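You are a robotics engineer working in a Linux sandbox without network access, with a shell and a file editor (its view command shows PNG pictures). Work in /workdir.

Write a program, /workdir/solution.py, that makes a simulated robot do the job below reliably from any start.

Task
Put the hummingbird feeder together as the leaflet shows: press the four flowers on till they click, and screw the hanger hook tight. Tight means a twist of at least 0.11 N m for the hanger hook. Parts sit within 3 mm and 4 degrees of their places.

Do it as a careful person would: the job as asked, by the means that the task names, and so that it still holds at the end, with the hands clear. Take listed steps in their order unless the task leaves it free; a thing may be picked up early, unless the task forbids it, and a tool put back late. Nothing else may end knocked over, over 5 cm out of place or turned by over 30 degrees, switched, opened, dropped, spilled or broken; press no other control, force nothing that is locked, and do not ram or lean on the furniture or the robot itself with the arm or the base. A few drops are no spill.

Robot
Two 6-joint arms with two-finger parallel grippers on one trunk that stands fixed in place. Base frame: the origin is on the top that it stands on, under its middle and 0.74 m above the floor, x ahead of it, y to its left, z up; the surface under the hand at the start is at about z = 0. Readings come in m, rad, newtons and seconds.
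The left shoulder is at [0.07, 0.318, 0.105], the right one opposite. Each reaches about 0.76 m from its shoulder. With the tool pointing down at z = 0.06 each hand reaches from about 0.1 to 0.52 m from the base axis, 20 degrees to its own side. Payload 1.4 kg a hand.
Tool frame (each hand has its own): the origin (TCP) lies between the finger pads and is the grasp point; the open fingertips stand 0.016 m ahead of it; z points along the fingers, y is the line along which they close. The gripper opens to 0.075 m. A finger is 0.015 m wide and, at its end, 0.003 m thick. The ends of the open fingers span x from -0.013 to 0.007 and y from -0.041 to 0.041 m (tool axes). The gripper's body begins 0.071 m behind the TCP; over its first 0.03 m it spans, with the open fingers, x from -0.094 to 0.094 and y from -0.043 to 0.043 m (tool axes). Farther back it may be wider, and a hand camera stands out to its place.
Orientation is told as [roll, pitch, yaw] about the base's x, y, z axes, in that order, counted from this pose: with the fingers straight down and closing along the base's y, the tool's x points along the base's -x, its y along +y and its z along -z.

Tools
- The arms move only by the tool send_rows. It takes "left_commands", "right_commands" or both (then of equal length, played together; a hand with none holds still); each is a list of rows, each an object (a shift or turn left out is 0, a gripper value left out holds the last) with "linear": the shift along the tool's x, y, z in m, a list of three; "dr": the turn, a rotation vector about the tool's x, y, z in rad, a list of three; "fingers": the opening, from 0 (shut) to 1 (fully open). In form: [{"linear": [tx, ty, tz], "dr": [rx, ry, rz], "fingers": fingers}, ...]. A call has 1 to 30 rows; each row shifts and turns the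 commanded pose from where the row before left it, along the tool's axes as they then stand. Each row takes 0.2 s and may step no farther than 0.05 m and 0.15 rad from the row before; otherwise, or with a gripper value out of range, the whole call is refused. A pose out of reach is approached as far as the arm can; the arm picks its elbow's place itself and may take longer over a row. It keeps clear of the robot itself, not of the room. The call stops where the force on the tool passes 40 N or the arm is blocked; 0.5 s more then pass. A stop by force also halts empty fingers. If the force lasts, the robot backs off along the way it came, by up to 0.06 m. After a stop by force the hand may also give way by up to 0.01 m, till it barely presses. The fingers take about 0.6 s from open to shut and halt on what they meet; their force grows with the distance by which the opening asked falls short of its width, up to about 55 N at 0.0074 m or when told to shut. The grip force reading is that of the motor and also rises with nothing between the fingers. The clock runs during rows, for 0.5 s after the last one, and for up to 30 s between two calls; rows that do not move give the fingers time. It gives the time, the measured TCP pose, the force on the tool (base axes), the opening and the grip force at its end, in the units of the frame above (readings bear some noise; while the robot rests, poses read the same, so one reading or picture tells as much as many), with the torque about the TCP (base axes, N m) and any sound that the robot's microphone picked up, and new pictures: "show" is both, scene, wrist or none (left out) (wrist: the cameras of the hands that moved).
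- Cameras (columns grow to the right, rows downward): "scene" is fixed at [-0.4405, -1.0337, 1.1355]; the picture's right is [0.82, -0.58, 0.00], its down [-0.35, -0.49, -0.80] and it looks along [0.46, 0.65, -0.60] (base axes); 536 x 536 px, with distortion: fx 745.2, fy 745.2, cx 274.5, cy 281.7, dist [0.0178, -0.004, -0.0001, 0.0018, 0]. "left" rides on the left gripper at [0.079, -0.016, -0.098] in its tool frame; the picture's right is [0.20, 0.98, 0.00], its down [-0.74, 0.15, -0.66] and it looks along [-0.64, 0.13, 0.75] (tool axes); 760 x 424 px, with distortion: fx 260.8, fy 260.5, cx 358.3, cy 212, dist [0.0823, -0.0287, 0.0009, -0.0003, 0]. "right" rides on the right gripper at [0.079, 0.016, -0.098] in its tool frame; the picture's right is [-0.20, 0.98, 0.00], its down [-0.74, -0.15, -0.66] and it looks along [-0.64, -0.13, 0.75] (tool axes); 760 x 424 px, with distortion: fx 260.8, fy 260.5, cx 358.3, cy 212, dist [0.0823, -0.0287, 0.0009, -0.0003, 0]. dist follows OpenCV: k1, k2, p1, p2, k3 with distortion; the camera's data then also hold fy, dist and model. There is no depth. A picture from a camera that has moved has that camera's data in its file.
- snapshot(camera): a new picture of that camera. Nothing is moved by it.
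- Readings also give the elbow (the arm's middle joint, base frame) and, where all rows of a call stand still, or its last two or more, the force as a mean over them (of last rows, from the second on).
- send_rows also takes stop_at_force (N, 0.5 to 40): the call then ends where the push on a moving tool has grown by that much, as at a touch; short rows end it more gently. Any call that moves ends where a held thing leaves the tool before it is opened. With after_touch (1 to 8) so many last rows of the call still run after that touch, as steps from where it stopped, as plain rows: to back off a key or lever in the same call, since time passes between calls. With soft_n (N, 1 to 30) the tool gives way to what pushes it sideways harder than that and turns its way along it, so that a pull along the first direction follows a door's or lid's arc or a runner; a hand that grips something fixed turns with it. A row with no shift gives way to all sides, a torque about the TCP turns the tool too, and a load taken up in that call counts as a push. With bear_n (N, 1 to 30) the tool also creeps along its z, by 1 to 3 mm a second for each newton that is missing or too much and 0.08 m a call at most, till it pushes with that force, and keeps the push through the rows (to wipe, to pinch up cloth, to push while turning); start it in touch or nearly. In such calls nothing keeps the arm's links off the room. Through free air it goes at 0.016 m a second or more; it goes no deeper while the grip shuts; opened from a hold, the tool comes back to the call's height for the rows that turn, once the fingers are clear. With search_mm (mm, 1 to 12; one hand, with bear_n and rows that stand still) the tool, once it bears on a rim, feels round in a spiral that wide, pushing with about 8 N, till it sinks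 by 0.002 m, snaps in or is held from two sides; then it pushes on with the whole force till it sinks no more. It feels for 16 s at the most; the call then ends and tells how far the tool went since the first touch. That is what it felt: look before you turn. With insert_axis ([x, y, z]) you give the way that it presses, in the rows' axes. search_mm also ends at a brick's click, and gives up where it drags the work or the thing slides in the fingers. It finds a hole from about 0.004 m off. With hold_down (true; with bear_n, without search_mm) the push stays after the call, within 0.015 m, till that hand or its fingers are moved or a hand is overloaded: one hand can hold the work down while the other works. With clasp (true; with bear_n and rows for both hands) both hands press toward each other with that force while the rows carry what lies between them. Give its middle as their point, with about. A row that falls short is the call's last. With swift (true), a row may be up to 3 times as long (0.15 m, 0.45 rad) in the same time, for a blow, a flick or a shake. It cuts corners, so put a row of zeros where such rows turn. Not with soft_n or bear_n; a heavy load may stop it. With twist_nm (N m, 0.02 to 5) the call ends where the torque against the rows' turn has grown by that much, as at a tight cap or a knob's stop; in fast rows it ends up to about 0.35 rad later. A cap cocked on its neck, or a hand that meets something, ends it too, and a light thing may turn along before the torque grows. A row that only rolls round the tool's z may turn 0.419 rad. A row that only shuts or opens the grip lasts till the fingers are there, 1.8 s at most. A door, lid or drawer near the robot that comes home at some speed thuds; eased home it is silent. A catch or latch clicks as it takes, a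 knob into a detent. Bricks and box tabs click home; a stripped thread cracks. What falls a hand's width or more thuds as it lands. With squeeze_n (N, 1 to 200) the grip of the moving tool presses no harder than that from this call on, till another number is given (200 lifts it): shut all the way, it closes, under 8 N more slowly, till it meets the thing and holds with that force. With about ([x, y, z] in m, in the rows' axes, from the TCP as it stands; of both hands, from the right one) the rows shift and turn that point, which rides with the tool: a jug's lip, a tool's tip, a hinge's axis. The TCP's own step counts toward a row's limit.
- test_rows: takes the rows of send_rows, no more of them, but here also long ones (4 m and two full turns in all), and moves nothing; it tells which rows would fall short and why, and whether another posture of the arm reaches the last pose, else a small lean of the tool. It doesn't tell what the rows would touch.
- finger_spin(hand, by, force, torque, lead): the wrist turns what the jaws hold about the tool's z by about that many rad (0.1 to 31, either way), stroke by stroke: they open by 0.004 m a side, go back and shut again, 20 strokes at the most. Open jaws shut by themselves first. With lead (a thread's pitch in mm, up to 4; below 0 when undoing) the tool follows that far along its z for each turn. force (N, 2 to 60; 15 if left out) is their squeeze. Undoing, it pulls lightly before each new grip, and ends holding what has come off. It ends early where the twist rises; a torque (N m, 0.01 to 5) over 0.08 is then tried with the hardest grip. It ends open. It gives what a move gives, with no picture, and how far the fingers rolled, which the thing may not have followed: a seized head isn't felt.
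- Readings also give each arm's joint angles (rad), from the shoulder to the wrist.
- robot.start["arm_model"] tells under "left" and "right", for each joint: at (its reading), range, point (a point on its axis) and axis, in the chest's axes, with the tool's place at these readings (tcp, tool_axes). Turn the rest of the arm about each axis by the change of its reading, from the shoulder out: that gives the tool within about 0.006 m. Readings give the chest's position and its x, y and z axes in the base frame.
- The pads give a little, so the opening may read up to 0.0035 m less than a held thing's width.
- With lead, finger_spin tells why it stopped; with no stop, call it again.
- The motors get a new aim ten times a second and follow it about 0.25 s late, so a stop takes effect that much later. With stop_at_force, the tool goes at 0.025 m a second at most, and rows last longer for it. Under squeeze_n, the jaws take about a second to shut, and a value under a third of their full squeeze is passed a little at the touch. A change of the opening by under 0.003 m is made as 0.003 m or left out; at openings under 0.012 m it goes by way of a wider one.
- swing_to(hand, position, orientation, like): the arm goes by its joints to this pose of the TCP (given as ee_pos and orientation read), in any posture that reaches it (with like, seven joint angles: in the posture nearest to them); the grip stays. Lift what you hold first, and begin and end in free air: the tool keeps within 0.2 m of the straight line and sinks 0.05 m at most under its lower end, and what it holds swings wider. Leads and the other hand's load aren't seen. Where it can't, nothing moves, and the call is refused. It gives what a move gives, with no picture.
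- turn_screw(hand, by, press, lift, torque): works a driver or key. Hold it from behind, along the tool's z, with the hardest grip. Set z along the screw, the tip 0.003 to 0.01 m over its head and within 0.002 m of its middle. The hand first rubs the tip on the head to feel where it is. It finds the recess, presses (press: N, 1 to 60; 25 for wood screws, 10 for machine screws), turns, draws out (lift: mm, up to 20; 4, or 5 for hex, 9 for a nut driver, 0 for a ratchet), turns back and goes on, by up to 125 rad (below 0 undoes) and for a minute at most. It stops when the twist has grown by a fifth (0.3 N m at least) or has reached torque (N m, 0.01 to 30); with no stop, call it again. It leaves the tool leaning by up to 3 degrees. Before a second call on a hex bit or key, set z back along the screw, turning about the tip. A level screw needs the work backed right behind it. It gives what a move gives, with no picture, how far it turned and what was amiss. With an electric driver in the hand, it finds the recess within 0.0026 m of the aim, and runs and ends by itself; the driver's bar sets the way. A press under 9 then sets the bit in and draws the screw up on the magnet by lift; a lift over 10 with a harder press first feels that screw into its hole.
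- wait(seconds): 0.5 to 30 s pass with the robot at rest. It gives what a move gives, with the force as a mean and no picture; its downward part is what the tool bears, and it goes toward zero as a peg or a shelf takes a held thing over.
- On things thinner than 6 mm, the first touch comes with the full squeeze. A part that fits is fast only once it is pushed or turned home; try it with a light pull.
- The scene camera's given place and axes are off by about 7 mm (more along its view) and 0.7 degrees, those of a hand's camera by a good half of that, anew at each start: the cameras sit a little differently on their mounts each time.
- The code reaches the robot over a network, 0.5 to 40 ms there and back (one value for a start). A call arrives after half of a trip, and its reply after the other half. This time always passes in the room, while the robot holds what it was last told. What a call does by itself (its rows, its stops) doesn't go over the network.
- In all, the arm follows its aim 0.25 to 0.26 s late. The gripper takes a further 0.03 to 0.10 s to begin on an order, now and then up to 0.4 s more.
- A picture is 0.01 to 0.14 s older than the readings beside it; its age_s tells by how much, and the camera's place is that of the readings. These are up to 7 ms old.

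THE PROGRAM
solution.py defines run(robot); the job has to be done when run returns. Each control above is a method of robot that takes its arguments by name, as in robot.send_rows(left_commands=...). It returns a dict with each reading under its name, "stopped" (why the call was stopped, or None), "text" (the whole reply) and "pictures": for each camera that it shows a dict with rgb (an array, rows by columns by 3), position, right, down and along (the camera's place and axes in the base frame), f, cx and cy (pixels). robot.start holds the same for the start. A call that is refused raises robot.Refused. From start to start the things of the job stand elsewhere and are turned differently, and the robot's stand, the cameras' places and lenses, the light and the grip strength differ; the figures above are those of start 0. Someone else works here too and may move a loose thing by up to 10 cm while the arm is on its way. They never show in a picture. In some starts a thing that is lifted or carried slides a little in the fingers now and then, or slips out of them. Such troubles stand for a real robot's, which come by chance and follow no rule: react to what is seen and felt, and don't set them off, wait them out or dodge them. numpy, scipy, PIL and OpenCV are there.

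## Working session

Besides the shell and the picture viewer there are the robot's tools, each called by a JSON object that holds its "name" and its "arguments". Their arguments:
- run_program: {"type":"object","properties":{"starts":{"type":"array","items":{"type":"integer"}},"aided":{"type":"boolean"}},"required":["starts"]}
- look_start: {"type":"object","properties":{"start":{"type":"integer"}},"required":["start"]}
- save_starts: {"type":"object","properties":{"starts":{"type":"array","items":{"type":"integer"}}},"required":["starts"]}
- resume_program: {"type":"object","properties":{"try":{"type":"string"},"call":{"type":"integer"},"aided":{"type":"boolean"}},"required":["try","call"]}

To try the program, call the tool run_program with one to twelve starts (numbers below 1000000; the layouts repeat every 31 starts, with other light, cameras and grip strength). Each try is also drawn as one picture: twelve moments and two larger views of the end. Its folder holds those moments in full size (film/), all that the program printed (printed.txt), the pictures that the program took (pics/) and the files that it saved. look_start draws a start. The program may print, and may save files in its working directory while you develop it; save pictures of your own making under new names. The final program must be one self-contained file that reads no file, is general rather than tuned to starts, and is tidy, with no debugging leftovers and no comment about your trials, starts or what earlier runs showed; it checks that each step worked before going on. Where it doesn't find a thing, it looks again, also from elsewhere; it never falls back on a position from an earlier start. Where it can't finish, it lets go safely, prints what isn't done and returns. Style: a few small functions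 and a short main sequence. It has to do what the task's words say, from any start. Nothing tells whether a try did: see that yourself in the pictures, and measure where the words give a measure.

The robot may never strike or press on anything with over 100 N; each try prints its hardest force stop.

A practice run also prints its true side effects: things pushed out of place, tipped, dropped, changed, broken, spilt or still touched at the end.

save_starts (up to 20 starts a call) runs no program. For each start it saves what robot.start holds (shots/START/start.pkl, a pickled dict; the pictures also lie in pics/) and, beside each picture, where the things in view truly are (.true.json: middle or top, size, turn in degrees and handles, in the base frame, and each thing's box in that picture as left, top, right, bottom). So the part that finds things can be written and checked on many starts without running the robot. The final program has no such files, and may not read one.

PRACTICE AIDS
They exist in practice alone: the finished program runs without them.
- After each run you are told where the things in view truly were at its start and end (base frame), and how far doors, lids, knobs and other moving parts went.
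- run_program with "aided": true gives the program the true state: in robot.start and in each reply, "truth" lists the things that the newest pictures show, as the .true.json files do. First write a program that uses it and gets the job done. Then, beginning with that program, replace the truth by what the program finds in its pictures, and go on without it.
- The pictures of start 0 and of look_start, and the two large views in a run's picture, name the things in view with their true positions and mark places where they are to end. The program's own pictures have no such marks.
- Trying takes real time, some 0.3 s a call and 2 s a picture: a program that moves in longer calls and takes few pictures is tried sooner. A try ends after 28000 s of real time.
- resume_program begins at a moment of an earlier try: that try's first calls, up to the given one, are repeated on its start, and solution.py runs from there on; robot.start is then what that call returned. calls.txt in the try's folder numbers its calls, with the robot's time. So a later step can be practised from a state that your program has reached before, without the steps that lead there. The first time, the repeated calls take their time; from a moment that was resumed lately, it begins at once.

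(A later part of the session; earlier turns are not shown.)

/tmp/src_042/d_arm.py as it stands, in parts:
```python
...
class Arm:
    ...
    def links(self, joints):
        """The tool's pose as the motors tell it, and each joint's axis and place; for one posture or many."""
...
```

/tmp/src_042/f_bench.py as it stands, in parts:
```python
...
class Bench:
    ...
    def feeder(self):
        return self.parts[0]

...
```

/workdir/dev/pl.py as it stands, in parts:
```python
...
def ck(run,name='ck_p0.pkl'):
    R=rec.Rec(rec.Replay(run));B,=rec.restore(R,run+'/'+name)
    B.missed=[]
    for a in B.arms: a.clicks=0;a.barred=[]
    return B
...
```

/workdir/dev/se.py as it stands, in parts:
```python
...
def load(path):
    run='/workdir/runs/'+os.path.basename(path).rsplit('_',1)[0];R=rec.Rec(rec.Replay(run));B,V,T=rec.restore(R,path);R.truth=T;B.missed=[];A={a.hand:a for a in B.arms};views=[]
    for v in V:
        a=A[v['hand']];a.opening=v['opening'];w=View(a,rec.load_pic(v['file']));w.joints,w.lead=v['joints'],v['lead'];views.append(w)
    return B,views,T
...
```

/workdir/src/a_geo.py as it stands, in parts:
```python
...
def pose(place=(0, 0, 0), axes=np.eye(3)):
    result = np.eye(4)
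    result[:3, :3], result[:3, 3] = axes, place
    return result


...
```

```bash
cd /workdir && cat dev/tr.sh dev/en.py; grep -n "forearm" runs/04*/log.txt | cut -c1-220 | head -30; grep -ln "leant" runs/0[34]*/log.txt | wc -l; ls runs/044_start235 | head -30
```

```text
#!/bin/bash
# tr.sh RUN [N lines before] [which trouble]
awk -v n=${2:-14} -v k=${3:-1} '{a[NR]=$0} /^Trouble:/{c++; if(c==k){for(i=NR-n;i<=NR;i++) print substr(a[i],1,190); exit}}' /workdir/runs/$1/log.txt | sed -E 's/ +/ /g; s/ dish \[[^]]*\]//'
"""end state from the logged truth"""
import sys,glob,pickle,os,numpy as np
for d in [d for a in sys.argv[1:] for d in sorted(glob.glob(f'/workdir/runs/{a}_start*'))]:
    if not os.path.exists(d+'/log.pkl') or 'put together' not in open(d+'/log.txt').read(): continue
    s,L=pickle.load(open(d+'/log.pkl','rb'))
    snaps=sum('snap' in r.get('text','') for n,k,r in L if n!='snapshot');F=max(np.linalg.norm(r[h+'_contact_force']) for n,k,r in L for h in('left','right') if h+'_contact_force' in r)
    T=[r['truth'] for n,k,r in L if r.get('truth') and any(t['name']=='nectar dish' for t in r['truth'])][-1];D=[t for t in T if t['name']=='nectar dish'][0]
    P=[t for t in T if t['name'] in('perch ring','feeder cover','ant moat','hanger hook','feeder flower')]
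    off=[abs(np.hypot(*(np.array(t['centre'])-D['centre'])[:2])-.0476*(t['name']=='feeder flower')) for t in P]
    odd={l for n,k,r in L if n!='snapshot' and n!='test_rows' for l in r['text'].split('\n') if any(w in l for w in('crack','thud','leant','knock'))}
    print(os.path.basename(d),len(P),'tilt',max(t['tilt'] for t in P+[D]),'off %.1f'%(1000*max(off)),'snaps',snaps,'F %.0f'%F,*[o[:60] for o in odd][:3])
runs/041_start200/log.txt:228:  [489 748s] down -3 e[ 4.9 -2.7  1.7] 3.0d f[-1 -1  6] w2.9 | true z 0 tilt 3 the left forearm leant on something, up to 7 N
runs/041_start203/log.txt:263:  [573 790s] down -3 e[-0.1 -0.3  6.1] 1.7d f[-3  1  8] w2.8 | true z 5 tilt 2 the right forearm leant on something, up to 10 N
runs/044_start234/log.txt:124:  [267 367s] down 0 e[-1.4 -0.2  4.1] 0.2d f[-1  0  5] w50.0  the right forearm leant on something, up to 6 N
runs/044_start234/log.txt:125:  [268 369s] down -3 e[-1.2  0.4  6.6] 0.0d f[ 0 -1  8] w50.0  the right forearm leant on something, up to 10 N
runs/044_start234/log.txt:126:  [269 370s] shut e[-1.   0.5  3.5] 0.0d f[ 1 -1  8] w28.6 | true z 0 tilt 0 the right forearm leant on something, up to 12 N
runs/044_start235/log.txt:207:  [428 584s] down 13 e[ 0.4 -0.3  1.4] 1.5d f[ 0 -2  4] w2.9 | true z 16 tilt 1 the right forearm leant on something, up to 6 N
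runs/044_start235/log.txt:208:  [429 586s] down -3 e[10.6  1.4  6.5] 5.9d f[-1 -5 10] w2.9 | true z 5 tilt 6 the right forearm leant on something, up to 20 N
8
calls.txt
ck_p0.pkl
ck_p1.pkl
ck_p2.pkl
ck_p3.pkl
ck_p4.pkl
ck_p5.pkl
ck_p6.pkl
ck_p7.pkl
ck_p8.pkl
ck_s0.pkl
ck_s1.pkl
ck_s2.pkl
ck_s3.pkl
ck_s4.pkl
ck_s5.pkl
ck_s6.pkl
ck_s7.pkl
core.txt
film
film.png
fit001_spot91.jpg
fit002_held92.jpg
fit003_held85.jpg
fit004_spot89.jpg
fit005_held94.jpg
fit006_spot89.jpg
fit007_placed.jpg
fit008_spot91.jpg
fit009_spot95.jpg
```

```bash
cd /workdir && grep -n "leant" runs/0[34]*/log.txt | cut -c1-230 | awk -F: '{c[$1]++; if(c[$1]<=2) print}'; python - <<'E'
import pickle,glob,numpy as np,re
np.set_printoptions(precision=3,suppress=True,linewidth=200)
for d in sorted(glob.glob('runs/0[34]*_start*')):
    try: s,L=pickle.load(open(d+'/log.pkl','rb'))
    except Exception: continue
    for i,(n,k,r) in enumerate(L):
        t=r.get('text','') if isinstance(r,dict) else ''
        for l in t.split('\n'):
            if 'leant' in l:
                h='left' if 'left' in l else 'right'
                print(d[5:],i,l[:80],np.array(r[h+'_ee_pos']),np.array(r[h+'_orientation']),np.array(r[h+'_joint angles']),np.array(r[h+'_elbow']))
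E
```

```text
runs/035_start79/log.txt:277:  [594 857s] down 0 e[ 0.7 -0.1  5. ] 1.0d f[-1  0  7] w50.0  the right forearm leant on something, up to 7 N
runs/035_start79/log.txt:278:  [595 859s] down -3 e[0.5 0.5 7.2] 1.0d f[-3 -1  9] w50.0  the right forearm leant on something, up to 11 N
runs/037_start117/log.txt:31:  [162 294s] down -3 e[7.8 1.1 5.8] 2.9d f[1 1 7] w32.9 | true z 0 tilt 2 the right forearm leant on something, up to 9 N stops so far: 1, the hardest at 52 N
runs/037_start121/log.txt:208:  [398 554s] down -3 e[6.2 1.1 6.9] 3.9d f[-1  1  8] w2.8 | true z 5 tilt 4 the right forearm leant on something, up to 9 N
runs/039_start178/log.txt:208:  [440 646s] down -3 e[ 7.  -2.6  5.9] 4.3d f[-4  0  8] w2.4 | true z 3 tilt 4 the left forearm leant on something, up to 12 N
runs/041_start200/log.txt:228:  [489 748s] down -3 e[ 4.9 -2.7  1.7] 3.0d f[-1 -1  6] w2.9 | true z 0 tilt 3 the left forearm leant on something, up to 7 N
runs/041_start203/log.txt:263:  [573 790s] down -3 e[-0.1 -0.3  6.1] 1.7d f[-3  1  8] w2.8 | true z 5 tilt 2 the right forearm leant on something, up to 10 N
runs/044_start234/log.txt:124:  [267 367s] down 0 e[-1.4 -0.2  4.1] 0.2d f[-1  0  5] w50.0  the right forearm leant on something, up to 6 N
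runs/044_start234/log.txt:125:  [268 369s] down -3 e[-1.2  0.4  6.6] 0.0d f[ 0 -1  8] w50.0  the right forearm leant on something, up to 10 N
runs/044_start235/log.txt:207:  [428 584s] down 13 e[ 0.4 -0.3  1.4] 1.5d f[ 0 -2  4] w2.9 | true z 16 tilt 1 the right forearm leant on something, up to 6 N
runs/044_start235/log.txt:208:  [429 586s] down -3 e[10.6  1.4  6.5] 5.9d f[-1 -5 10] w2.9 | true z 5 tilt 6 the right forearm leant on something, up to 20 N
035_start79 289 the right forearm leant on something, up to 8 N [ 0.232 -0.355  0.275] [ 0.    -0.689 -0.307] [-0.309 -0.602  0.     1.698  1.356  1.569 -0.002] [-0.063 -0.261  0.323]
035_start79 593 the right forearm leant on something, up to 7 N [ 0.132 -0.261  0.021] [ 0.063  0.642 -0.194] [0.016 0.175 0.    2.417 1.171 1.384 0.171] [ 0.126 -0.299  0.365]
035_start79 594 the right forearm leant on something, up to 11 N [ 0.132 -0.26   0.02 ] [ 0.063  0.64  -0.19 ] [0.021 0.176 0.    2.417 1.166 1.382 0.173] [ 0.126 -0.299  0.365]
035_start79 595 the right forearm leant on something, up to 11 N [ 0.132 -0.26   0.02 ] [ 0.063  0.64  -0.19 ] [0.023 0.176 0.    2.417 1.166 1.384 0.173] [ 0.126 -0.299  0.365]
035_start79 596 the right forearm leant on something, up to 8 N [ 0.132 -0.261  0.033] [ 0.059  0.654 -0.197] [0.014 0.15  0.    2.393 1.232 1.384 0.171] [ 0.12  -0.299  0.366]
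035_start79 713 the right forearm leant on something, up to 5 N [ 0.262 -0.097  0.083] [ 0.267  1.056 -0.922] [0.178 0.298 0.    2.213 0.927 0.52  1.084] [ 0.156 -0.283  0.357]
035_start79 714 the right forearm leant on something, up to 4 N [ 0.263 -0.096  0.085] [ 0.278  1.068 -0.918] [0.18  0.298 0.    2.213 0.925 0.504 1.087] [ 0.156 -0.283  0.357]
035_start79 715 the right forearm leant on something, up to 4 N [ 0.263 -0.095  0.188] [ 0.29   1.068 -0.908] [0.182 0.105 0.    1.99  1.33  0.501 1.094] [ 0.107 -0.291  0.368]
037_start117 161 the right forearm leant on something, up to 9 N [ 0.272 -0.31   0.033] [ 0.004 -0.092 -0.047] [-0.051 -0.079  0.     2.262  0.866  1.567 -0.003] [ 0.059 -0.3    0.368]
037_start117 162 the right forearm leant on something, up to 4 N [ 0.273 -0.311  0.032] [ 0.004 -0.094 -0.047] [-0.051 -0.077  0.     2.265  0.859  1.567 -0.003] [ 0.06  -0.3    0.368]
037_start121 397 the right forearm leant on something, up to 9 N [ 0.293 -0.133  0.087] [ 0.089  1.073 -1.229] [0.019 0.335 0.    2.155 1.037 0.538 1.08 ] [ 0.167 -0.298  0.354]
037_start121 398 the right forearm leant on something, up to 10 N [ 0.294 -0.132  0.089] [ 0.1    1.086 -1.225] [0.019 0.335 0.    2.155 1.035 0.524 1.08 ] [ 0.167 -0.298  0.354]
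037_start121 399 the right forearm leant on something, up to 9 N [ 0.296 -0.131  0.192] [ 0.098  1.089 -1.224] [0.024 0.162 0.    1.918 1.447 0.52  1.082] [ 0.123 -0.298  0.366]
039_start174 124 the left upper arm leant on something, up to 5 N [0.28  0.31  0.139] [ 0.029 -0.143 -0.949] [ 0.042 -0.199  0.     1.932  1.299  1.477 -0.901] [0.028 0.301 0.364]
039_start174 125 the left upper arm leant on something, up to 5 N [0.28  0.31  0.139] [ 0.029 -0.143 -0.949] [ 0.042 -0.201  0.     1.932  1.299  1.477 -0.901] [0.028 0.301 0.364]
039_start174 127 the left upper arm leant on something, up to 5 N [0.275 0.214 0.137] [ 0.017 -0.126 -0.942] [ 0.442 -0.117  0.     1.873  1.269  1.527 -0.497] [0.05  0.305 0.367]
039_start178 439 the left forearm leant on something, up to 12 N [0.202 0.074 0.083] [-0.136  1.065  0.892] [0.347 0.218 0.    2.323 0.908 0.529 1.143] [0.133 0.274 0.363]
039_start178 440 the left forearm leant on something, up to 12 N [0.203 0.073 0.085] [-0.147  1.077  0.887] [0.349 0.22  0.    2.323 0.908 0.515 1.143] [0.133 0.274 0.363]
039_start178 441 the left forearm leant on something, up to 12 N [0.204 0.075 0.184] [-0.141  1.084  0.895] [0.34  0.024 0.    2.094 1.347 0.51  1.127] [0.085 0.291 0.369]
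041_start200 488 the left forearm leant on something, up to 7 N [0.178 0.057 0.062] [-0.105  1.052  0.847] [0.464 0.244 0.    2.381 0.754 0.532 1.237] [0.135 0.262 0.361]
041_start200 489 the left forearm leant on something, up to 6 N [0.178 0.056 0.064] [-0.119  1.063  0.836] [0.464 0.246 0.    2.381 0.752 0.518 1.234] [0.135 0.262 0.361]
041_start200 490 the left forearm leant on something, up to 6 N [0.181 0.056 0.164] [-0.192  1.052  0.768] [0.461 0.005 0.    2.169 1.18  0.52  1.218] [0.079 0.29  0.369]
041_start203 572 the right forearm leant on something, up to 10 N [ 0.31  -0.18   0.067] [ 0.232  1.047 -1.217] [-0.168  0.391  0.     2.169  1.009  0.564  0.944] [ 0.179 -0.32   0.349]
041_start203 573 the right forearm leant on something, up to 10 N [ 0.312 -0.18   0.07 ] [ 0.234  1.061 -1.223] [-0.168  0.391  0.     2.169  1.007  0.548  0.953] [ 0.179 -0.32   0.349]
041_start203 574 the right forearm leant on something, up to 10 N [ 0.313 -0.179  0.172] [ 0.213  1.066 -1.243] [-0.166  0.19   0.     1.965  1.421  0.548  0.958] [ 0.129 -0.311  0.364]
044_start234 266 the right forearm leant on something, up to 6 N [ 0.13  -0.261  0.019] [ 0.057  0.653 -0.19 ] [0.021 0.187 0.    2.419 1.168 1.386 0.169] [ 0.129 -0.299  0.364]
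044_start234 267 the right forearm leant on something, up to 10 N [ 0.13  -0.26   0.019] [ 0.056  0.653 -0.197] [0.021 0.188 0.    2.421 1.164 1.384 0.175] [ 0.13  -0.299  0.364]
044_start234 268 the right forearm leant on something, up to 12 N [ 0.131 -0.26   0.019] [ 0.056  0.653 -0.197] [0.021 0.188 0.    2.421 1.164 1.384 0.175] [ 0.129 -0.299  0.364]
044_start234 269 the right forearm leant on something, up to 10 N [ 0.132 -0.262  0.034] [ 0.056  0.651 -0.199] [0.012 0.141 0.    2.393 1.237 1.388 0.171] [ 0.117 -0.299  0.366]
044_start235 427 the right forearm leant on something, up to 6 N [ 0.251 -0.443  0.083] [0.138 1.079 1.587] [ 0.112  0.164  0.     2.421  0.997  2.599 -1.141] [ 0.123 -0.293  0.365]
044_start235 428 the right forearm leant on something, up to 20 N [ 0.26  -0.441  0.072] [-0.025  1.07   1.447] [ 0.115  0.188  0.     2.428  0.888  2.602 -1.14 ] [ 0.129 -0.292  0.364]
044_start235 429 the right forearm leant on something, up to 18 N [ 0.261 -0.442  0.073] [-0.037  1.08   1.44 ] [ 0.115  0.19   0.     2.428  0.887  2.613 -1.136] [ 0.129 -0.292  0.364]
044_start235 430 the right forearm leant on something, up to 17 N [ 0.264 -0.441  0.176] [-0.08   1.081  1.403] [ 0.117 -0.047  0.     2.197  1.337  2.618 -1.134] [ 0.068 -0.299  0.369]
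```

```bash
cd /workdir && grep -c . runs/042_start2*/calls.txt; grep -l "leant" runs/042*/*.txt; ls runs/042_start217; head -5 runs/042_start217/calls.txt; ls runs | tail -30
```

```text
runs/042_start217/calls.txt:658
runs/042_start218/calls.txt:657
runs/042_start219/calls.txt:656
runs/042_start220/calls.txt:661
runs/042_start221/calls.txt:625
runs/042_start222/calls.txt:576
runs/042_start223/calls.txt:611
runs/042_start224/calls.txt:607
runs/042_start225/calls.txt:604
runs/042_start226/calls.txt:662
runs/042_start227/calls.txt:678
runs/042_start228/calls.txt:755
calls.txt
film
film.png
pics
printed.txt
solution.py
1 0.8 s swing_to
2 4.7 s send_rows
3 5.4 s swing_to
4 9.0 s send_rows
5 13.7 s send_rows
041_start201
041_start203
041_start206
041_start214
041_start215
042_start217
042_start218
042_start219
042_start220
042_start221
042_start222
042_start223
042_start224
042_start225
042_start226
042_start227
042_start228
043_start117
044_start229
044_start230
044_start231
044_start232
044_start233
044_start234
044_start235
044_start236
044_start237
044_start238
044_start239
044_start240
```

```bash
cd /workdir && cat dev/rp.py dev/fr.py dev/pl.py dev/ft.py; sed -n 195,215p runs/044_start235/log.txt | cut -c1-200; sed -n 112,130p runs/044_start234/log.txt | cut -c1-200; ls runs/044_start235/film; sed -n 425,436p runs/044_start235/calls.txt
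```

```text
"""replay from the first checkpoint: python dev/rp.py RUN -> /tmp/ins/RUN.pkl (all inspections)"""
import sys,os,io,contextlib,pickle;sys.path.insert(0,'/workdir/dev');import rec
def start(run):
    d='/tmp/rp/%d'%os.getpid();os.makedirs(d,exist_ok=True);os.chdir(d);rec.SRC=open(run+'/core.txt').read();C=rec.build();C.keep=lambda *a:0;C.save=lambda *a,**k:0
    r=rec.Replay(run);R=rec.Rec(r);B,=rec.restore(R,run+'/ck_p0.pkl');r.k=R.n;del r.pics[:sum(l[0]=='snapshot' for l in r.log[:R.n])]
    R.truth=[l[2]['truth'] for l in r.log[:R.n] if 'truth' in l[2]][-1];R.t=0
    return C,B
def go(C,B):
    with contextlib.redirect_stdout(io.StringIO()):
        try:
            for shape in C.KIT[len(B.fitted):]: C.make_room(B);C.fit_on(B,shape)
        except Exception as e: return repr(e)[:60]
if __name__=='__main__':
    run=os.path.abspath(sys.argv[1]);C,B=start(run);old=C.inspect;out=[]
    def inspect(arm,view):
        r=dict(n=rec.CUR.n,file=view.data['file'],shape=([n for n in rec.SHAPES if getattr(C,n) is arm.load.shape]+[None])[0],tool=arm.tool,eye=view.eye,held=arm.held,mount=arm.mount,hidden=C.np.packbits(view.hidden>0),source=arm.source,hand=arm.hand,truth=rec.truth_of(rec.CUR,arm.load.shape.name,(arm.tool@arm.held)[:3,3]))
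        r['share']=old(arm,view);r['after']=arm.held;out.append(r);return r['share']
    C.inspect=inspect;e=go(C,B)
    pickle.dump(out,open('/tmp/ins/'+os.path.basename(run)+'.pkl','wb'));print(os.path.basename(run),len(out),e)
"""replay; collects the shoulder's lead after each follow"""
import sys,os,pickle;sys.path.insert(0,'/workdir/dev');import rp,rec,numpy as np
run=os.path.abspath(sys.argv[1]);C,B=rp.start(run);old=C.Arm.follow;out=[]
def follow(arm,path,*a,**k):
    j0=arm.joints.copy();b=arm.bias.copy()
    old(arm,path,*a,**k)
    out.append(dict(n=rec.CUR.n,hand=arm.hand,j0=j0,goal=np.array(path[-1]),j=arm.joints.copy(),aim=arm.aim.copy(),lever=arm.chain(arm.joints)[1][2].copy(),bias=b,play=arm.play(arm.joints),load=bool(arm.load)))
C.Arm.follow=follow;e=rp.go(C,B)
pickle.dump(out,open('/tmp/fr_'+os.path.basename(run)+'.pkl','wb'));print(run,len(out),e)
"""offline plans for the hook at first checkpoints"""
import sys,glob,time,os;sys.path.insert(0,'/workdir/dev')
import rec
C=rec.build();from core import *
def ck(run,name='ck_p0.pkl'):
    R=rec.Rec(rec.Replay(run));B,=rec.restore(R,run+'/'+name)
    B.missed=[]
    for a in B.arms: a.clicks=0;a.barred=[]
    return B
def show(p,h):
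    if not p.arm: return 'none'
    along=apply(inv(h.pose),apply(p.grasp,PADS))[2]
    return f"{p.arm.hand[0]} c{p.cost:.2f} p{np.degrees(p.pitch):.0f} g{p.grip.gape*1e3:.0f} s{along*1e3:.0f} z{apply(p.grasp,PADS)[2]*1e3:.0f} skew{np.degrees(wrap(bearing(p.grasp[:,1])+rad(90)-bearing(h.pose[:,2]),np.pi)):.0f} el{p.arm.reach(p.grasp)[2]:.2f}"
def one(run):
    B=ck(run);H=[p for p in B.parts if p.shape is HOOK]
    if not H: return run+' no hook'
    h=H[0];t=time.process_time();a=B.plan_shift(h);t1=time.process_time();b=B.plan_shift(h,True);t2=time.process_time()
    return f"{os.path.basename(run)} r{min(norm(centre(h)[:2]-a.base[:2]) for a in B.arms):.2f} shift {show(a,h)} ({t1-t:.1f}s) | stand {show(b,h)} ({t2-t1:.1f}s)"
if __name__=='__main__':
    import multiprocessing as mp
    with mp.Pool(2) as P:
        for l in P.imap(one,[r for a in sys.argv[1:] for r in sorted(glob.glob(f'/workdir/runs/{a}')) if os.path.exists(r+'/ck_p0.pkl')]): print(l,flush=True)
"""true tilt and offset of each part at its first offer, and the number of tries"""
import sys,glob,re,collections
S=collections.defaultdict(list)
for a in sys.argv[1:]:
  for f in sorted(glob.glob(f'runs/{a}*/log.txt')):
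    kind=None;rows=[];prev=''
    def flush():
        if rows and kind: S[kind].append((f.split('/')[1][-7:],rows[:]))
        rows.clear()
    for l in open(f):
        if l.startswith(' take'): flush();kind=l.split()[2]
        m=re.search(r'down -?\d+ e.*tilt (\d+) off \[ *(-?\d+) +(-?\d+)\]',l)
        if m and prev.startswith('   spot'): rows.append(tuple(map(int,m.groups())))
        prev=l
    flush()
for k,v in S.items():
    print(k,len(v),'tilt',sorted(collections.Counter(r[0][0] for _,r in v).items()),'tries',sorted(collections.Counter(len(r) for _,r in v).items()))
    for n,r in v:
        if len(r)>2 and k=='flower': print('    ',n,' '.join('%d(%d,%d)'%x for x in r[:9]))
  [395 532s] down 11 e[ 0.3 -0.1 -2.2] 0.0d f[0 0 2] w2.9 | true z 5 tilt 93
  [396 533s] down -3 e[-0.3  0.  -0.3] 0.2d f[ 0 -1  2] w2.9 | true z -8 tilt 93
 take hanger hook right cost 0.28 pitch 35 [ 0.89 -0.1   2.41  0.26  1.42 -0.26] 0.024
   vantage [0. 0. 0.] [-0.97 -0.9  -0.82]
   spot hanger hook 0.82 0.82 [ 7.1 -3.9 -7.3]
  [412 560s] down 26 e[-1.3 -0.2 -0.5] 0.4d f[-1  0  4] w23.8 
  [413 562s] down 13 e[ 0.3 -0.3 -0.5] 0.4d f[-1  1  4] w23.8 
  [414 563s] down 0 e[ 0.3 -0.5 -0.3] 0.2d f[2 0 3] w23.8 
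  [415 564s] shut e[ 0.5 -0.3 -0.5] 0.2d f[1 0 5] w2.9 | true z -11 tilt 97
   held 0.91 [-1.3 -1.4  0.5 31.2 -8.8 -7.8]
   held 0.91 [-0.4 -0.4  0.4  1.9 -1.8  2.9]
  [427 583s] down 30 e[-1.6 -1.5 -2.4] 1.2d f[ 1 -2  3] w2.9 | true z 29 tilt 1
  [428 584s] down 13 e[ 0.4 -0.3  1.4] 1.5d f[ 0 -2  4] w2.9 | true z 16 tilt 1 the right forearm leant on something, up to 6 N
  [429 586s] down -3 e[10.6  1.4  6.5] 5.9d f[-1 -5 10] w2.9 | true z 5 tilt 6 the right forearm leant on something, up to 20 N
 take hanger hook right cost 0.60 pitch 20 [-0.68 -0.21  2.12  0.95  1.41 -0.54] 0.045
   vantage [0. 0. 0.] [-0.98 -0.89 -0.89]
   spot hanger hook 0.87 0.87 [ 1.4  3.3 -0.5]
  [441 602s] down 29 e[1.  0.1 1.5] 0.4d f[ 3 -5  3] w45.0 
  [442 604s] down 14 e[-0.8 -0.9  0.1] 0.4d f[ 4 -2  2] w45.0 
  [443 605s] down 0 e[ 0.  -0.6 -1.6] 0.6d f[ 0 -1  4] w45.0 
  [444 606s] shut e[ 0.1 -0.6 -2. ] 0.6d f[ 0 -2  5] w3.2 | true z 0 tilt 0
   barred [ 0.27 -0.65  2.67  1.07  1.55  0.48]
 take feeder flower right cost 10.15 pitch -20 [ 0.09 -0.2   2.55  1.08  1.44  0.28] 0.05
   vantage [0.04 0.06 0.  ] [-0.87 -0.8  -0.58]
   spot feeder flower 0.96 0.96 [-2.5 -0.1  1.3]
["right hand out of reach, approached as far as the arm can: row 5 (row 5: the arm would meet the robot's body; short by 0.009 m and 0.0 rad)"]
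 take feeder flower right cost 13.20 pitch 10 [ 0.49 -0.88  2.71  1.1   1.63  0.44] 0.05
   barred [ 0.49 -0.88  2.71  1.1   1.63  0.44]
 take feeder flower right cost 14.61 pitch -40 [0.02 0.2  2.42 1.15 1.39 0.17] 0.05
   vantage [0.04 0.06 0.  ] [-0.82 -0.79 -0.18]
   spot feeder flower 0.98 0.98 [0.6 1.  0.7]
  [265 364s] down 27 e[-0.5  0.1  0.2] 0.6d f[2 0 3] w50.0 
  [266 366s] down 13 e[-0.8  0.  -0. ] 0.4d f[ 0 -2  3] w50.0 
  [267 367s] down 0 e[-1.4 -0.2  4.1] 0.2d f[-1  0  5] w50.0  the right forearm leant on something, up to 6 N
  [268 369s] down -3 e[-1.2  0.4  6.6] 0.0d f[ 0 -1  8] w50.0  the right forearm leant on something, up to 10 N
  [269 370s] shut e[-1.   0.5  3.5] 0.0d f[ 1 -1  8] w28.6 | true z 0 tilt 0 the right forearm leant on something, up to 12 N
   held 0.96 [  -0.1    0.5   -0.2  807.6   -1.6 -961.9]
   route 0 0.015
   held 0.75 [-0.  -0.2  0.1  3.  -0.  -3.6]
  [281 391s] down 29 e[ 0.6 -0.  -0.8] 0.3d f[1 0 3] w28.6 | true z 30 tilt 1
00_0s.png
01_40s.png
02_69s.png
03_107s.png
04_183s.png
05_227s.png
06_313s.png
07_387s.png
08_532s.png
09_735s.png
10_819s.png
11_913s.png
425 580.3 s wait
426 580.3 s snapshot
427 582.6 s send_rows
428 584.1 s send_rows
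429 585.9 s send_rows
430 587.0 s send_rows
431 589.8 s send_rows
432 590.9 s test_rows
433 590.9 s test_rows
434 590.9 s test_rows
435 591.0 s test_rows
436 591.5 s test_rows
```

```bash
cd /workdir && cat src/b_shape.py; cat dev/rec.py
```

```text
# ---------------------------------------------------------------- shapes (given in mm, as convex pieces)

def lathe(*profile, at=(0, 0), corners=32):
    turns = np.arange(corners) * 2 * np.pi / corners
    return np.concatenate([np.c_[at[0] + r * np.cos(turns), at[1] + r * np.sin(turns), np.full(corners, z)]
                           for r, z in profile]) / 1000


def band(inner, outer, low, high):
    cuts = lathe((inner, low), (outer, low), (inner, high), (outer, high), corners=64).reshape(4, -1, 3)
    return [np.r_[cuts[:, k - 1], cuts[:, k]] for k in range(64)]


def box(xs, ys, zs):
    return np.array([[x, y, z] for x in xs for y in ys for z in zs]) / 1000


def around(piece, count):
    return [piece @ rot(2 * np.pi * k / count * UP).T for k in range(count)]


def wire(radius, path):
    ball = lathe((.7 * radius, -.7 * radius), (radius, 0), (.7 * radius, .7 * radius), corners=8)
    return [np.r_[ball + a, ball + b] for a, b in zip(path, path[1:])]


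def lifted(pieces, height):
    return [piece + height * UP for piece in pieces]


def jaws(opening):
    """Both fingers, from cuts along the tool's z: front edge, outer face, back edge, inner face."""
    cuts = [np.array([[front, 0, z], [front, outer, z], [back, inner, z]]) / 1000 + [0, opening / 2, 0]
            for z, front, outer, back, inner in FINGER]
    return [np.r_[a, b] * [1, side, 1] for a, b in zip(cuts, cuts[1:]) for side in (1, -1)]


@lru_cache
def hand(side, *openings):
    """Points all over the left (1) or right (-1) hand: fingers at these openings, palm, camera and wrist."""
    blocks = [box(np.linspace(-100, 7, 6), np.linspace(-75, 75, 7), (-67, -95)),
              box((50, 80, 105), side * np.array([-40, -16, 10]), (-85, -115)),
              box((-85, -44, 0), (-40, 0, 40), (-130, -180))]
    return np.unique(np.concatenate(sum(map(jaws, openings), blocks)), axis=0)


@dataclass
class Grip:
    tips: float         # the height of the fingertips
    width: float
    gape: float         # the gap of the open fingers
    toll: float = 0


@dataclass(eq=False)
class Shape:
    name: str
    layers: list            # (colour or None, pieces); each layer hides those after it
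    holes: list = ()        # rims of dark holes
    turns: tuple = (0,)     # turns about its axis, in degrees, from which a fit is started
    radius: float = 0
    vague: float = .003     # the share by which its size may seem to differ
    least: int = 25         # the fewest points of its outline that tell it from other things
    sign: tuple = ()        # to search by: colour, its contrast, inner and outer radius, heights
    grip: Grip = None
    seat: tuple = ()        # its height on the feeder, and the height at which it may first touch

    @property
    def pieces(self):
        return [piece for _, pieces in self.layers for piece in pieces]


FINGER = [(16, 6.4, 2.5, -5.4, .1), (12, 6.3, 3.5, -9, 0), (2, 6.3, 5.2, -18.1, .15), (-11, 6.5, 7.4, -29.8, .9),
          (-25, 6.6, 13, -42.5, 1.7), (-40, 6.6, 19.3, -56.1, 2.7), (-71, 6.6, 32, -84, 4.6)]
PALM = box((7, -90), (-80, 80), (-45, -90))
LEDGE, RIM, BRIM, FLAT, HUB, PEG, TIP, CROWN = .018, .04, .0353, .0109, .0285, .0182, .096, .117
BANDS = band(93, 98, 0, 10.5) + band(68.2, 72, 0, 10.3)
LID = [lathe((72, 0), (72, 8.7), (69.5, 10.9), corners=64), lathe((16, 10), (16, 27.5), (15, 28.5))]
LID += around(lathe((5, 10), (5, 18.2), at=(47.6, 0), corners=12), 4)
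PORTS = around(lathe((1.75, 18.2), at=(47.6, 0), corners=12), 4)
ROD = [lathe((4.7, 2.3), (4.7, 88.7)), lathe((2.8, 85), (2.8, 95), (2, 96))]
CUP = [lathe((23, 0), (24.6, 1.8), (25.7, 21.4), (24.8, 22.4)), lathe((9.5, 20), (9.5, 25.5))]
NUT = [lathe((7.8, 0), (7.8, 15)), lathe((8, 11.5), (12.4, 13), (12.4, 26), (2, 30.5))]
LOOP = [(.0133 * np.cos(a), 0, .1018 + .0133 * np.sin(a)) for a in np.linspace(-.8, 3.73, 10)]

DISH = Shape('nectar dish', [('yellow', ROD),
                             ('pale', [lathe((62, 0), (67, 15), corners=64),
                                       lathe((72.5, 14.4), (72.5, 18), corners=64),
                                       lathe((67.3, 18), (67.3, 40), corners=64)])],
             radius=.0725, sign=('yellow', .2, 0, .005, (.02, .045, .07)), grip=Grip(.065, .0095, .04))
RING = Shape('perch ring', [('red', BANDS + around(box((70, 94), (-3, 3), (2.4, 8.3)), 8))], turns=range(0, 45, 9),
             radius=.098, sign=('red', .33, .068, .098, (.006,)), grip=Grip(.002, .0045, .021), seat=(LEDGE, RIM))
COVER = Shape('feeder cover', [('red', LID)], [lathe((5.7, 28.5), corners=12)] + PORTS, turns=range(0, 90, 10),
              radius=.072, sign=('red', .33, 0, .072, (.008,)), grip=Grip(.0135, .0325, .052), seat=(BRIM, TIP))
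FLOWER = Shape('feeder flower', [('yellow', [lathe((8.85, 0), (8.85, 12))]
                                  + around(lathe((6.55, 14.8), (6.55, 15.8), at=(9.4, 0)), 5))],
               [lathe((1.7, 11.5), corners=12)], turns=range(0, 72, 18),
               radius=.015, vague=.008, sign=('yellow', .33, 0, .015, (.012,)), grip=Grip(.004, .028, .05),
               seat=(BRIM + FLAT, BRIM + PEG))
MOAT = Shape('ant moat', [('green', CUP)], [lathe((5.7, 25.5), corners=12)],
             radius=.0255, vague=.015, sign=('green', .33, 0, .026, (.013,)), grip=Grip(.007, .05, .075),
             seat=(BRIM + HUB, TIP))
HOOK = Shape('hanger hook', [('yellow', NUT + wire(1.75, [(0, 0, .025), (0, 0, .0845)] + LOOP))],
             turns=range(0, 360, 30), radius=.016, least=90, sign=('yellow', .2, 0, .013, (.014,)),
             grip=Grip(.003, .003, .024), seat=(TIP - .002, TIP))
STANDING = replace(HOOK, sign=('yellow', .2, 0, .012, (.012, .024)), grip=Grip(.079, .003, .045))


def ports(fitted):
    """The rims of the cover's ports that have no flower yet; fitted holds each part's shape and pose on the dish."""
    rims = [apply(seat, port) for shape, seat in fitted if shape is COVER for port in PORTS]
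    flowers = [seat[:2, 3] for shape, seat in fitted if shape is FLOWER]
    return [rim for rim in rims if all(norm(rim[0, :2] - at) > .02 for at in flowers)]


def assembly(fitted):
    """The feeder's shape with these parts on the dish."""
    def placed(kind):
        return [apply(seat, piece) for shape, seat in fitted if shape is kind for piece in shape.pieces]

    covered = bool(placed(COVER))
    floor = max([0] + [piece[:, 2].max() for piece in placed(COVER) + placed(MOAT)])
    rod = [np.maximum(piece, (-1, -1, floor)) for piece in ROD if piece[:, 2].max() > floor]
    layers = [(None, placed(STANDING)[2:]), ('yellow', placed(STANDING)[:2] or rod), ('green', placed(MOAT)),
              ('yellow', placed(FLOWER)), ('red', placed(COVER) + lifted(BANDS, LEDGE) if covered else placed(RING))]
    return Shape('feeder', [layer for layer in layers if layer[1]], ports(fitted), sorted(range(-40, 50, 10), key=abs),
                 radius=RING.radius, sign=('red', .3, 0 if covered else .068, .098, (.028,)), grip=DISH.grip)


"""dev wrapper: logs every call; builds the module from src"""
import os
os.environ.setdefault('OPENBLAS_NUM_THREADS','1')
import glob,pickle,time,sys,types,re,io
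import numpy as np,cv2
def source(dev=True):
    s=''.join(open(f).read() for f in sorted(glob.glob('/workdir/src/*.py')))
    return s if dev else ''.join(l for l in s.splitlines(True) if '# DEV' not in l)
SRC=None
def build():
    global SRC
    m=types.ModuleType('core');sys.modules['core']=m;s=SRC=SRC or source();p=f'/tmp/core_{abs(hash(s))%99999}.py';open(p,'w').write(s);exec(compile(s,p,'exec'),m.__dict__)
    cv2.setNumThreads(1);np.set_printoptions(suppress=True,linewidth=200,legacy='1.25');m.tell=tell;m.keep=keep;m.save=save
    return m
CUR=None;LIMIT=[1100];N=[0];SHOTS=[]
def truth_of(R,name,near=None):
    T=[t for t in (R.truth or []) if t['name']==name]
    if not T: return None
    return T[0] if near is None else min(T,key=lambda t:np.linalg.norm(np.array(t['centre'])-near))
def tell(arm,tag,goal,part=None):
    import core as C
    R=arm.robot;e=C.gap(goal,arm.tool);r=arm.reply;h=arm.hand;x='';part=part or arm.load
    d=truth_of(R,'nectar dish')
    if part is not None and R.truth:
        est=(arm.tool@arm.held if arm.load else part.pose)[:3,3];t=truth_of(R,part.shape.name,est)
        if t:
            x=f"| true z {t['foot_top_z'][0]*1e3:.0f} tilt {t['tilt']}"
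            if d and np.hypot(*(np.array(t['centre'])-d['centre'])[:2])<.08:
                o=np.array(t['centre'])-d['centre'];c=truth_of(R,'feeder cover')
                if part.shape is C.FLOWER and c: o=min((np.array(t['centre'])-c['centre']-.0476*C.heading(np.radians(c['yaw']+45+90*k)) for k in range(4)),key=lambda v:np.hypot(*v[:2]))
                x+=f" off {(o[:2]*1e3).round().astype(int)} dish {d['centre'][:2]} t{d['tilt']}"
    elif d and tag.startswith(('roll','stroke')):
        t=truth_of(R,'hanger hook')
        if t: x=f"| z {t['foot_top_z'][0]*1e3:.0f} t{t['tilt']} yaw {t['yaw']:.0f} rel {(t['yaw']-d['yaw'])%360:.0f} dish {d['centre'][:2]} t{d['tilt']}"
    snd=[l for l in r['text'].split('\n') if not l.startswith(('left_','right_','chest','t:','left joints','right joints'))]
    print(f"  [{R.n} {R.t:.0f}s] {tag} e{(e[:3]*1e3).round(1)} {np.degrees(np.linalg.norm(e[3:])):.1f}d f{np.round(r[h+'_contact_force']).astype(int)} w{arm.opening*1e3:.1f}",x,*snd)
def keep(view,tag):
    import core as C
    R=view.dev_rows;uv=R[:,6:8]
    if not len(uv): return
    b=np.array([*np.maximum(uv.min(0)-15,0),*(uv.max(0)+15)]).astype(int)
    im=view.data['rgb'][b[1]:b[3],b[0]:b[2],::-1];k=min(470/im.shape[1],330/im.shape[0]);im=cv2.resize(im,None,fx=k,fy=k,interpolation=cv2.INTER_CUBIC)
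    for q,o in zip(uv,R[:,5]): cv2.circle(im,tuple(np.round((q-b[:2])*k+(k-1)/2).astype(int)),1,(0,255,0) if abs(o)<1 else (255,0,0),-1)
    cv2.putText(im,f'{view.arm.robot.n} {tag}',(3,14),0,.5,(255,255,255));N[0]+=1;cv2.imwrite(f'fit{N[0]:03d}_{tag}.jpg',im)
class Rec:
    def __init__(s,robot,n=0):
        global CUR;CUR=s
        s.r=robot;s.start=robot.start;s.n0=n;s.Refused=robot.Refused;s.log=[];s.t0=time.time();s.truth=robot.start.get('truth');s.t=robot.start.get('t');s.n=n
    def __getattr__(s,name):
        if name.startswith('__'): raise AttributeError(name)
        def call(**kw):
            if len(s.log)>LIMIT[0]: raise KeyboardInterrupt('call limit')
            r=getattr(s.r,name)(**kw);s.n+=1;s.truth=r.get('truth',s.truth);s.t=r.get('t',s.t)
            s.log.append((name,kw,{k:v for k,v in r.items() if k!='pictures'}));return r
        return call
    def dump(s): open('core.txt','w').write(SRC);pickle.dump(({k:v for k,v in s.start.items() if k!='pictures'},s.log),open('log.pkl','wb'))
SHAPES=('DISH','RING','COVER','FLOWER','MOAT','HOOK','STANDING')
class P(pickle.Pickler):
    def persistent_id(s,o):
        import core
        if type(o) is core.Picture: return ('cam',{k:(v if k!='rgb' else None) for k,v in o.data.items()})
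        if isinstance(o,Rec): return 'robot'
        for n in SHAPES:
            if o is getattr(core,n): return n
class U(pickle.Unpickler):
    def persistent_load(s,k):
        import core
        if isinstance(k,tuple): return core.Picture({**k[1],'rgb':np.zeros((424,760,3),np.uint8)})
        return s.robot if k=='robot' else getattr(core,k)
def save(R,tag,*state,**kw):
    if kw: report(state[0])
    P(open(f'ck_{tag}.pkl' if not os.path.exists(f'ck_{tag}.pkl') and tag!='trouble' else f'ck_{tag}_{R.n}.pkl','wb')).dump((R.n,state));print(f'== checkpoint {tag} call {R.n} t {R.t:.0f} cpu {time.process_time():.0f} real {time.time()-R.t0:.0f}')
def restore(R,path):
    u=U(open(path,'rb'));u.robot=R;R.n,state=u.load();return state
class Replay:
    """a robot that answers from a run's log"""
    class Refused(Exception): pass
    def __init__(s,run):
        s.start,s.log=pickle.load(open(run+'/log.pkl','rb'));s.k=0
        s.start['pictures']={h:load_pic(f'{run}/pics/000_{h}.png') for h in('left','right') if os.path.exists(f'{run}/pics/000_{h}.png')}
        s.pics=[f for f in sorted(glob.glob(run+'/pics/*.png'),key=lambda f:int(os.path.basename(f).split('_')[0])) if not os.path.basename(f).startswith('000')]
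    def __getattr__(s,name):
        if name.startswith('__'): raise AttributeError(name)
        def call(**kw):
            n,k,r=s.log[s.k];s.k+=1;assert n==name,(s.k,n,name)
            if n=='snapshot': r={**r,'pictures':{kw['camera']:load_pic(s.pics.pop(0))}}
            return r
        return call
def load_pic(f):
    import json
    d=json.load(open(f[:-4]+'.json'));d['rgb']=cv2.imread(f)[:,:,::-1].copy();d['file']=f;return d

def main(robot,job,ck=None,loud=0):
    """runs job(R,*state); all output goes to log.txt, only '==' lines and the end to stdout"""
    import contextlib,traceback
    R=Rec(robot);state=restore(R,ck) if ck else ();out=io.StringIO()
    try:
        with contextlib.redirect_stdout(out): job(R,*state)
    except BaseException as e: out.write(traceback.format_exc())
    finally:
        R.dump();T=out.getvalue();open('log.txt','w').write(T);L=T.strip().split('\n')
        print(' '.join(l.split()[2]+'@'+l.split()[4] if l[0]=='=' else '<'+l[9:70]+'>' for l in L if l.startswith(('== check','Trouble:')) and not l.startswith('== checkpoint s')),'|',L[-1][:150])
def report(B):
    import core as C
    for p in B.parts:
        t=truth_of(CUR,p.shape.name,p.pose[:3,3]);c=C.apply(p.pose,.0585*C.UP) if p.shape is C.HOOK else p.pose[:3,3]
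        if t: print(p.shape.name[-5:],((c-t['centre'])[:2]*1e3).round(),end='; ')
    print()
```

```bash
cd /workdir && cat > /tmp/ln.py <<'E'
import sys;sys.path.insert(0,'/workdir/dev')
from pl import *
import pickle
np.set_printoptions(precision=3,suppress=True,linewidth=220)
for run,idx in (('044_start235',[426,427,428,429]),('041_start203',[571,572]),('041_start200',[487,488]),('039_start178',[438,439]),('037_start121',[396,397]),('035_start79',[289,712,713,592,593]),('044_start234',[265,266]),('037_start117',[160,161]),('039_start174',[124,127])):
    d='/workdir/runs/'+run
    B=ck(d,'ck_p7.pkl' if os.path.exists(d+'/ck_p7.pkl') else 'ck_p0.pkl');s,L=pickle.load(open(d+'/log.pkl','rb'))
    print(run,'feeder',B.feeder.pose[:2,3])
    for i in idx:
        r=L[i][2];t=r.get('text','');
        if 'left_ee_pos' not in r: continue
        h=list(L[idx[-1]][1])[0].split('_')[0] if L[idx[-1]][0]=='send_rows' else 'right'
        arm=[a for a in B.arms if a.hand==h][0];j=np.array(r[h+'_joint angles'])[JOINTS]
        tool,ax,pts=arm.links(j)
        print('  ',i,h,'leant' in t,j,'pts',*pts[2:],'tcp',tool[:3,3])
E
python /tmp/ln.py
```

```text
044_start235 feeder [ 0.359 -0.211]
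   426 right False [ 0.106  0.12   2.405  1.059  2.597 -1.15 ] pts [ 0.112 -0.295  0.367] [ 0.301 -0.274  0.202] [ 0.305 -0.274  0.118] [ 0.265 -0.309  0.119] tcp [ 0.249 -0.444  0.096]
   427 right True [ 0.112  0.164  2.421  0.997  2.599 -1.141] pts [ 0.123 -0.293  0.365] [ 0.302 -0.273  0.189] [ 0.306 -0.272  0.105] [ 0.266 -0.307  0.106] tcp [ 0.251 -0.443  0.083]
   428 right True [ 0.115  0.188  2.428  0.888  2.602 -1.14 ] pts [ 0.129 -0.292  0.364] [ 0.303 -0.272  0.183] [ 0.313 -0.271  0.099] [ 0.274 -0.306  0.096] tcp [ 0.26  -0.441  0.072]
   429 right True [ 0.115  0.19   2.428  0.887  2.613 -1.136] pts [ 0.13  -0.292  0.364] [ 0.303 -0.272  0.182] [ 0.314 -0.271  0.099] [ 0.274 -0.306  0.096] tcp [ 0.261 -0.442  0.073]
041_start203 feeder [ 0.356 -0.423]
   571 right False [-0.175  0.382  2.162  1.045  0.567  0.939] pts [ 0.177 -0.321  0.35 ] [ 0.361 -0.353  0.181] [ 0.365 -0.354  0.097] [ 0.327 -0.317  0.097] tcp [ 0.309 -0.182  0.072]
   572 right True [-0.168  0.391  2.169  1.009  0.564  0.944] pts [ 0.179 -0.32   0.349] [ 0.361 -0.351  0.177] [ 0.366 -0.352  0.094] [ 0.328 -0.315  0.093] tcp [ 0.31  -0.181  0.067]
041_start200 feeder [0.375 0.23 ]
   487 left False [0.464 0.201 2.372 0.836 0.538 1.241] pts [0.125 0.267 0.364] [0.288 0.186 0.19 ] [0.305 0.177 0.108] [0.253 0.17  0.101] tcp [0.173 0.06  0.074]
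   488 left True [0.464 0.244 2.381 0.754 0.532 1.237] pts [0.135 0.262 0.361] [0.29  0.185 0.178] [0.308 0.176 0.097] [0.257 0.167 0.089] tcp [0.178 0.057 0.062]
039_start178 feeder [0.395 0.192]
   438 left False [0.346 0.208 2.311 0.993 0.531 1.134] pts [0.13  0.275 0.363] [0.311 0.21  0.199] [0.32  0.206 0.116] [0.269 0.192 0.113] tcp [0.197 0.077 0.09 ]
   439 left True [0.347 0.218 2.323 0.908 0.529 1.143] pts [0.133 0.274 0.363] [0.309 0.21  0.194] [0.324 0.205 0.112] [0.273 0.191 0.107] tcp [0.202 0.074 0.082]
037_start121 feeder [ 0.381 -0.335]
   396 right False [0.023 0.328 2.145 1.1   0.538 1.075] pts [ 0.165 -0.298  0.355] [ 0.364 -0.293  0.2  ] [ 0.369 -0.293  0.116] [ 0.325 -0.264  0.116] tcp [ 0.289 -0.132  0.094]
   397 right True [0.019 0.335 2.155 1.037 0.538 1.08 ] pts [ 0.167 -0.298  0.354] [ 0.363 -0.294  0.196] [ 0.372 -0.294  0.112] [ 0.328 -0.265  0.111] tcp [ 0.293 -0.133  0.087]
035_start79 feeder [ 0.378 -0.297]
   289 right True [-0.309 -0.602  1.698  1.356  1.569 -0.002] pts [-0.063 -0.261  0.323] [ 0.118 -0.319  0.488] [ 0.192 -0.342  0.456] [ 0.184 -0.34   0.404] tcp [ 0.231 -0.355  0.275]
   712 right False [0.175 0.283 2.203 0.988 0.522 1.073] pts [ 0.152 -0.284  0.359] [ 0.346 -0.25   0.201] [ 0.359 -0.247  0.118] [ 0.312 -0.225  0.114] tcp [ 0.259 -0.099  0.091]
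   713 right True [0.178 0.298 2.213 0.927 0.52  1.084] pts [ 0.156 -0.283  0.357] [ 0.346 -0.249  0.195] [ 0.362 -0.246  0.113] [ 0.314 -0.223  0.107] tcp [ 0.262 -0.098  0.083]
   592 right False [0.014 0.141 2.403 1.215 1.384 0.171] pts [ 0.117 -0.299  0.366] [ 0.305 -0.297  0.198] [ 0.294 -0.297  0.114] [ 0.242 -0.291  0.109] tcp [ 0.132 -0.261  0.03 ]
   593 right True [0.016 0.175 2.417 1.171 1.384 0.171] pts [ 0.126 -0.299  0.365] [ 0.305 -0.296  0.187] [ 0.294 -0.296  0.104] [ 0.242 -0.291  0.099] tcp [ 0.132 -0.261  0.021]
044_start234 feeder [ 0.365 -0.296]
   265 right False [0.021 0.154 2.407 1.21  1.384 0.169] pts [ 0.12  -0.299  0.366] [ 0.305 -0.295  0.194] [ 0.293 -0.295  0.111] [ 0.241 -0.29   0.106] tcp [ 0.13  -0.261  0.029]
   266 right True [0.021 0.187 2.419 1.168 1.386 0.169] pts [ 0.129 -0.299  0.364] [ 0.306 -0.295  0.184] [ 0.294 -0.295  0.101] [ 0.241 -0.29   0.097] tcp [ 0.13  -0.261  0.02 ]
037_start117 feeder [ 0.327 -0.073]
   160 right False [-0.045 -0.086  2.213  0.93   1.566  0.003] pts [ 0.058 -0.3    0.368] [ 0.297 -0.311  0.29 ] [ 0.343 -0.313  0.219] [ 0.306 -0.311  0.181] tcp [ 0.274 -0.309  0.047]
   161 right True [-0.051 -0.079  2.262  0.866  1.567 -0.003] pts [ 0.059 -0.3    0.368] [ 0.294 -0.312  0.277] [ 0.34  -0.314  0.207] [ 0.304 -0.312  0.168] tcp [ 0.273 -0.31   0.033]
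039_start174 feeder [0.202 0.146]
   124 left True [ 0.042 -0.199  1.932  1.299  1.477 -0.901] pts [0.028 0.301 0.364] [0.279 0.291 0.383] [0.326 0.289 0.314] [0.291 0.287 0.275] tcp [0.279 0.31  0.139]
   127 left True [ 0.442 -0.117  1.873  1.269  1.527 -0.497] pts [0.05  0.305 0.367] [0.278 0.197 0.381] [0.321 0.177 0.312] [0.289 0.19  0.273] tcp [0.274 0.214 0.137]
```

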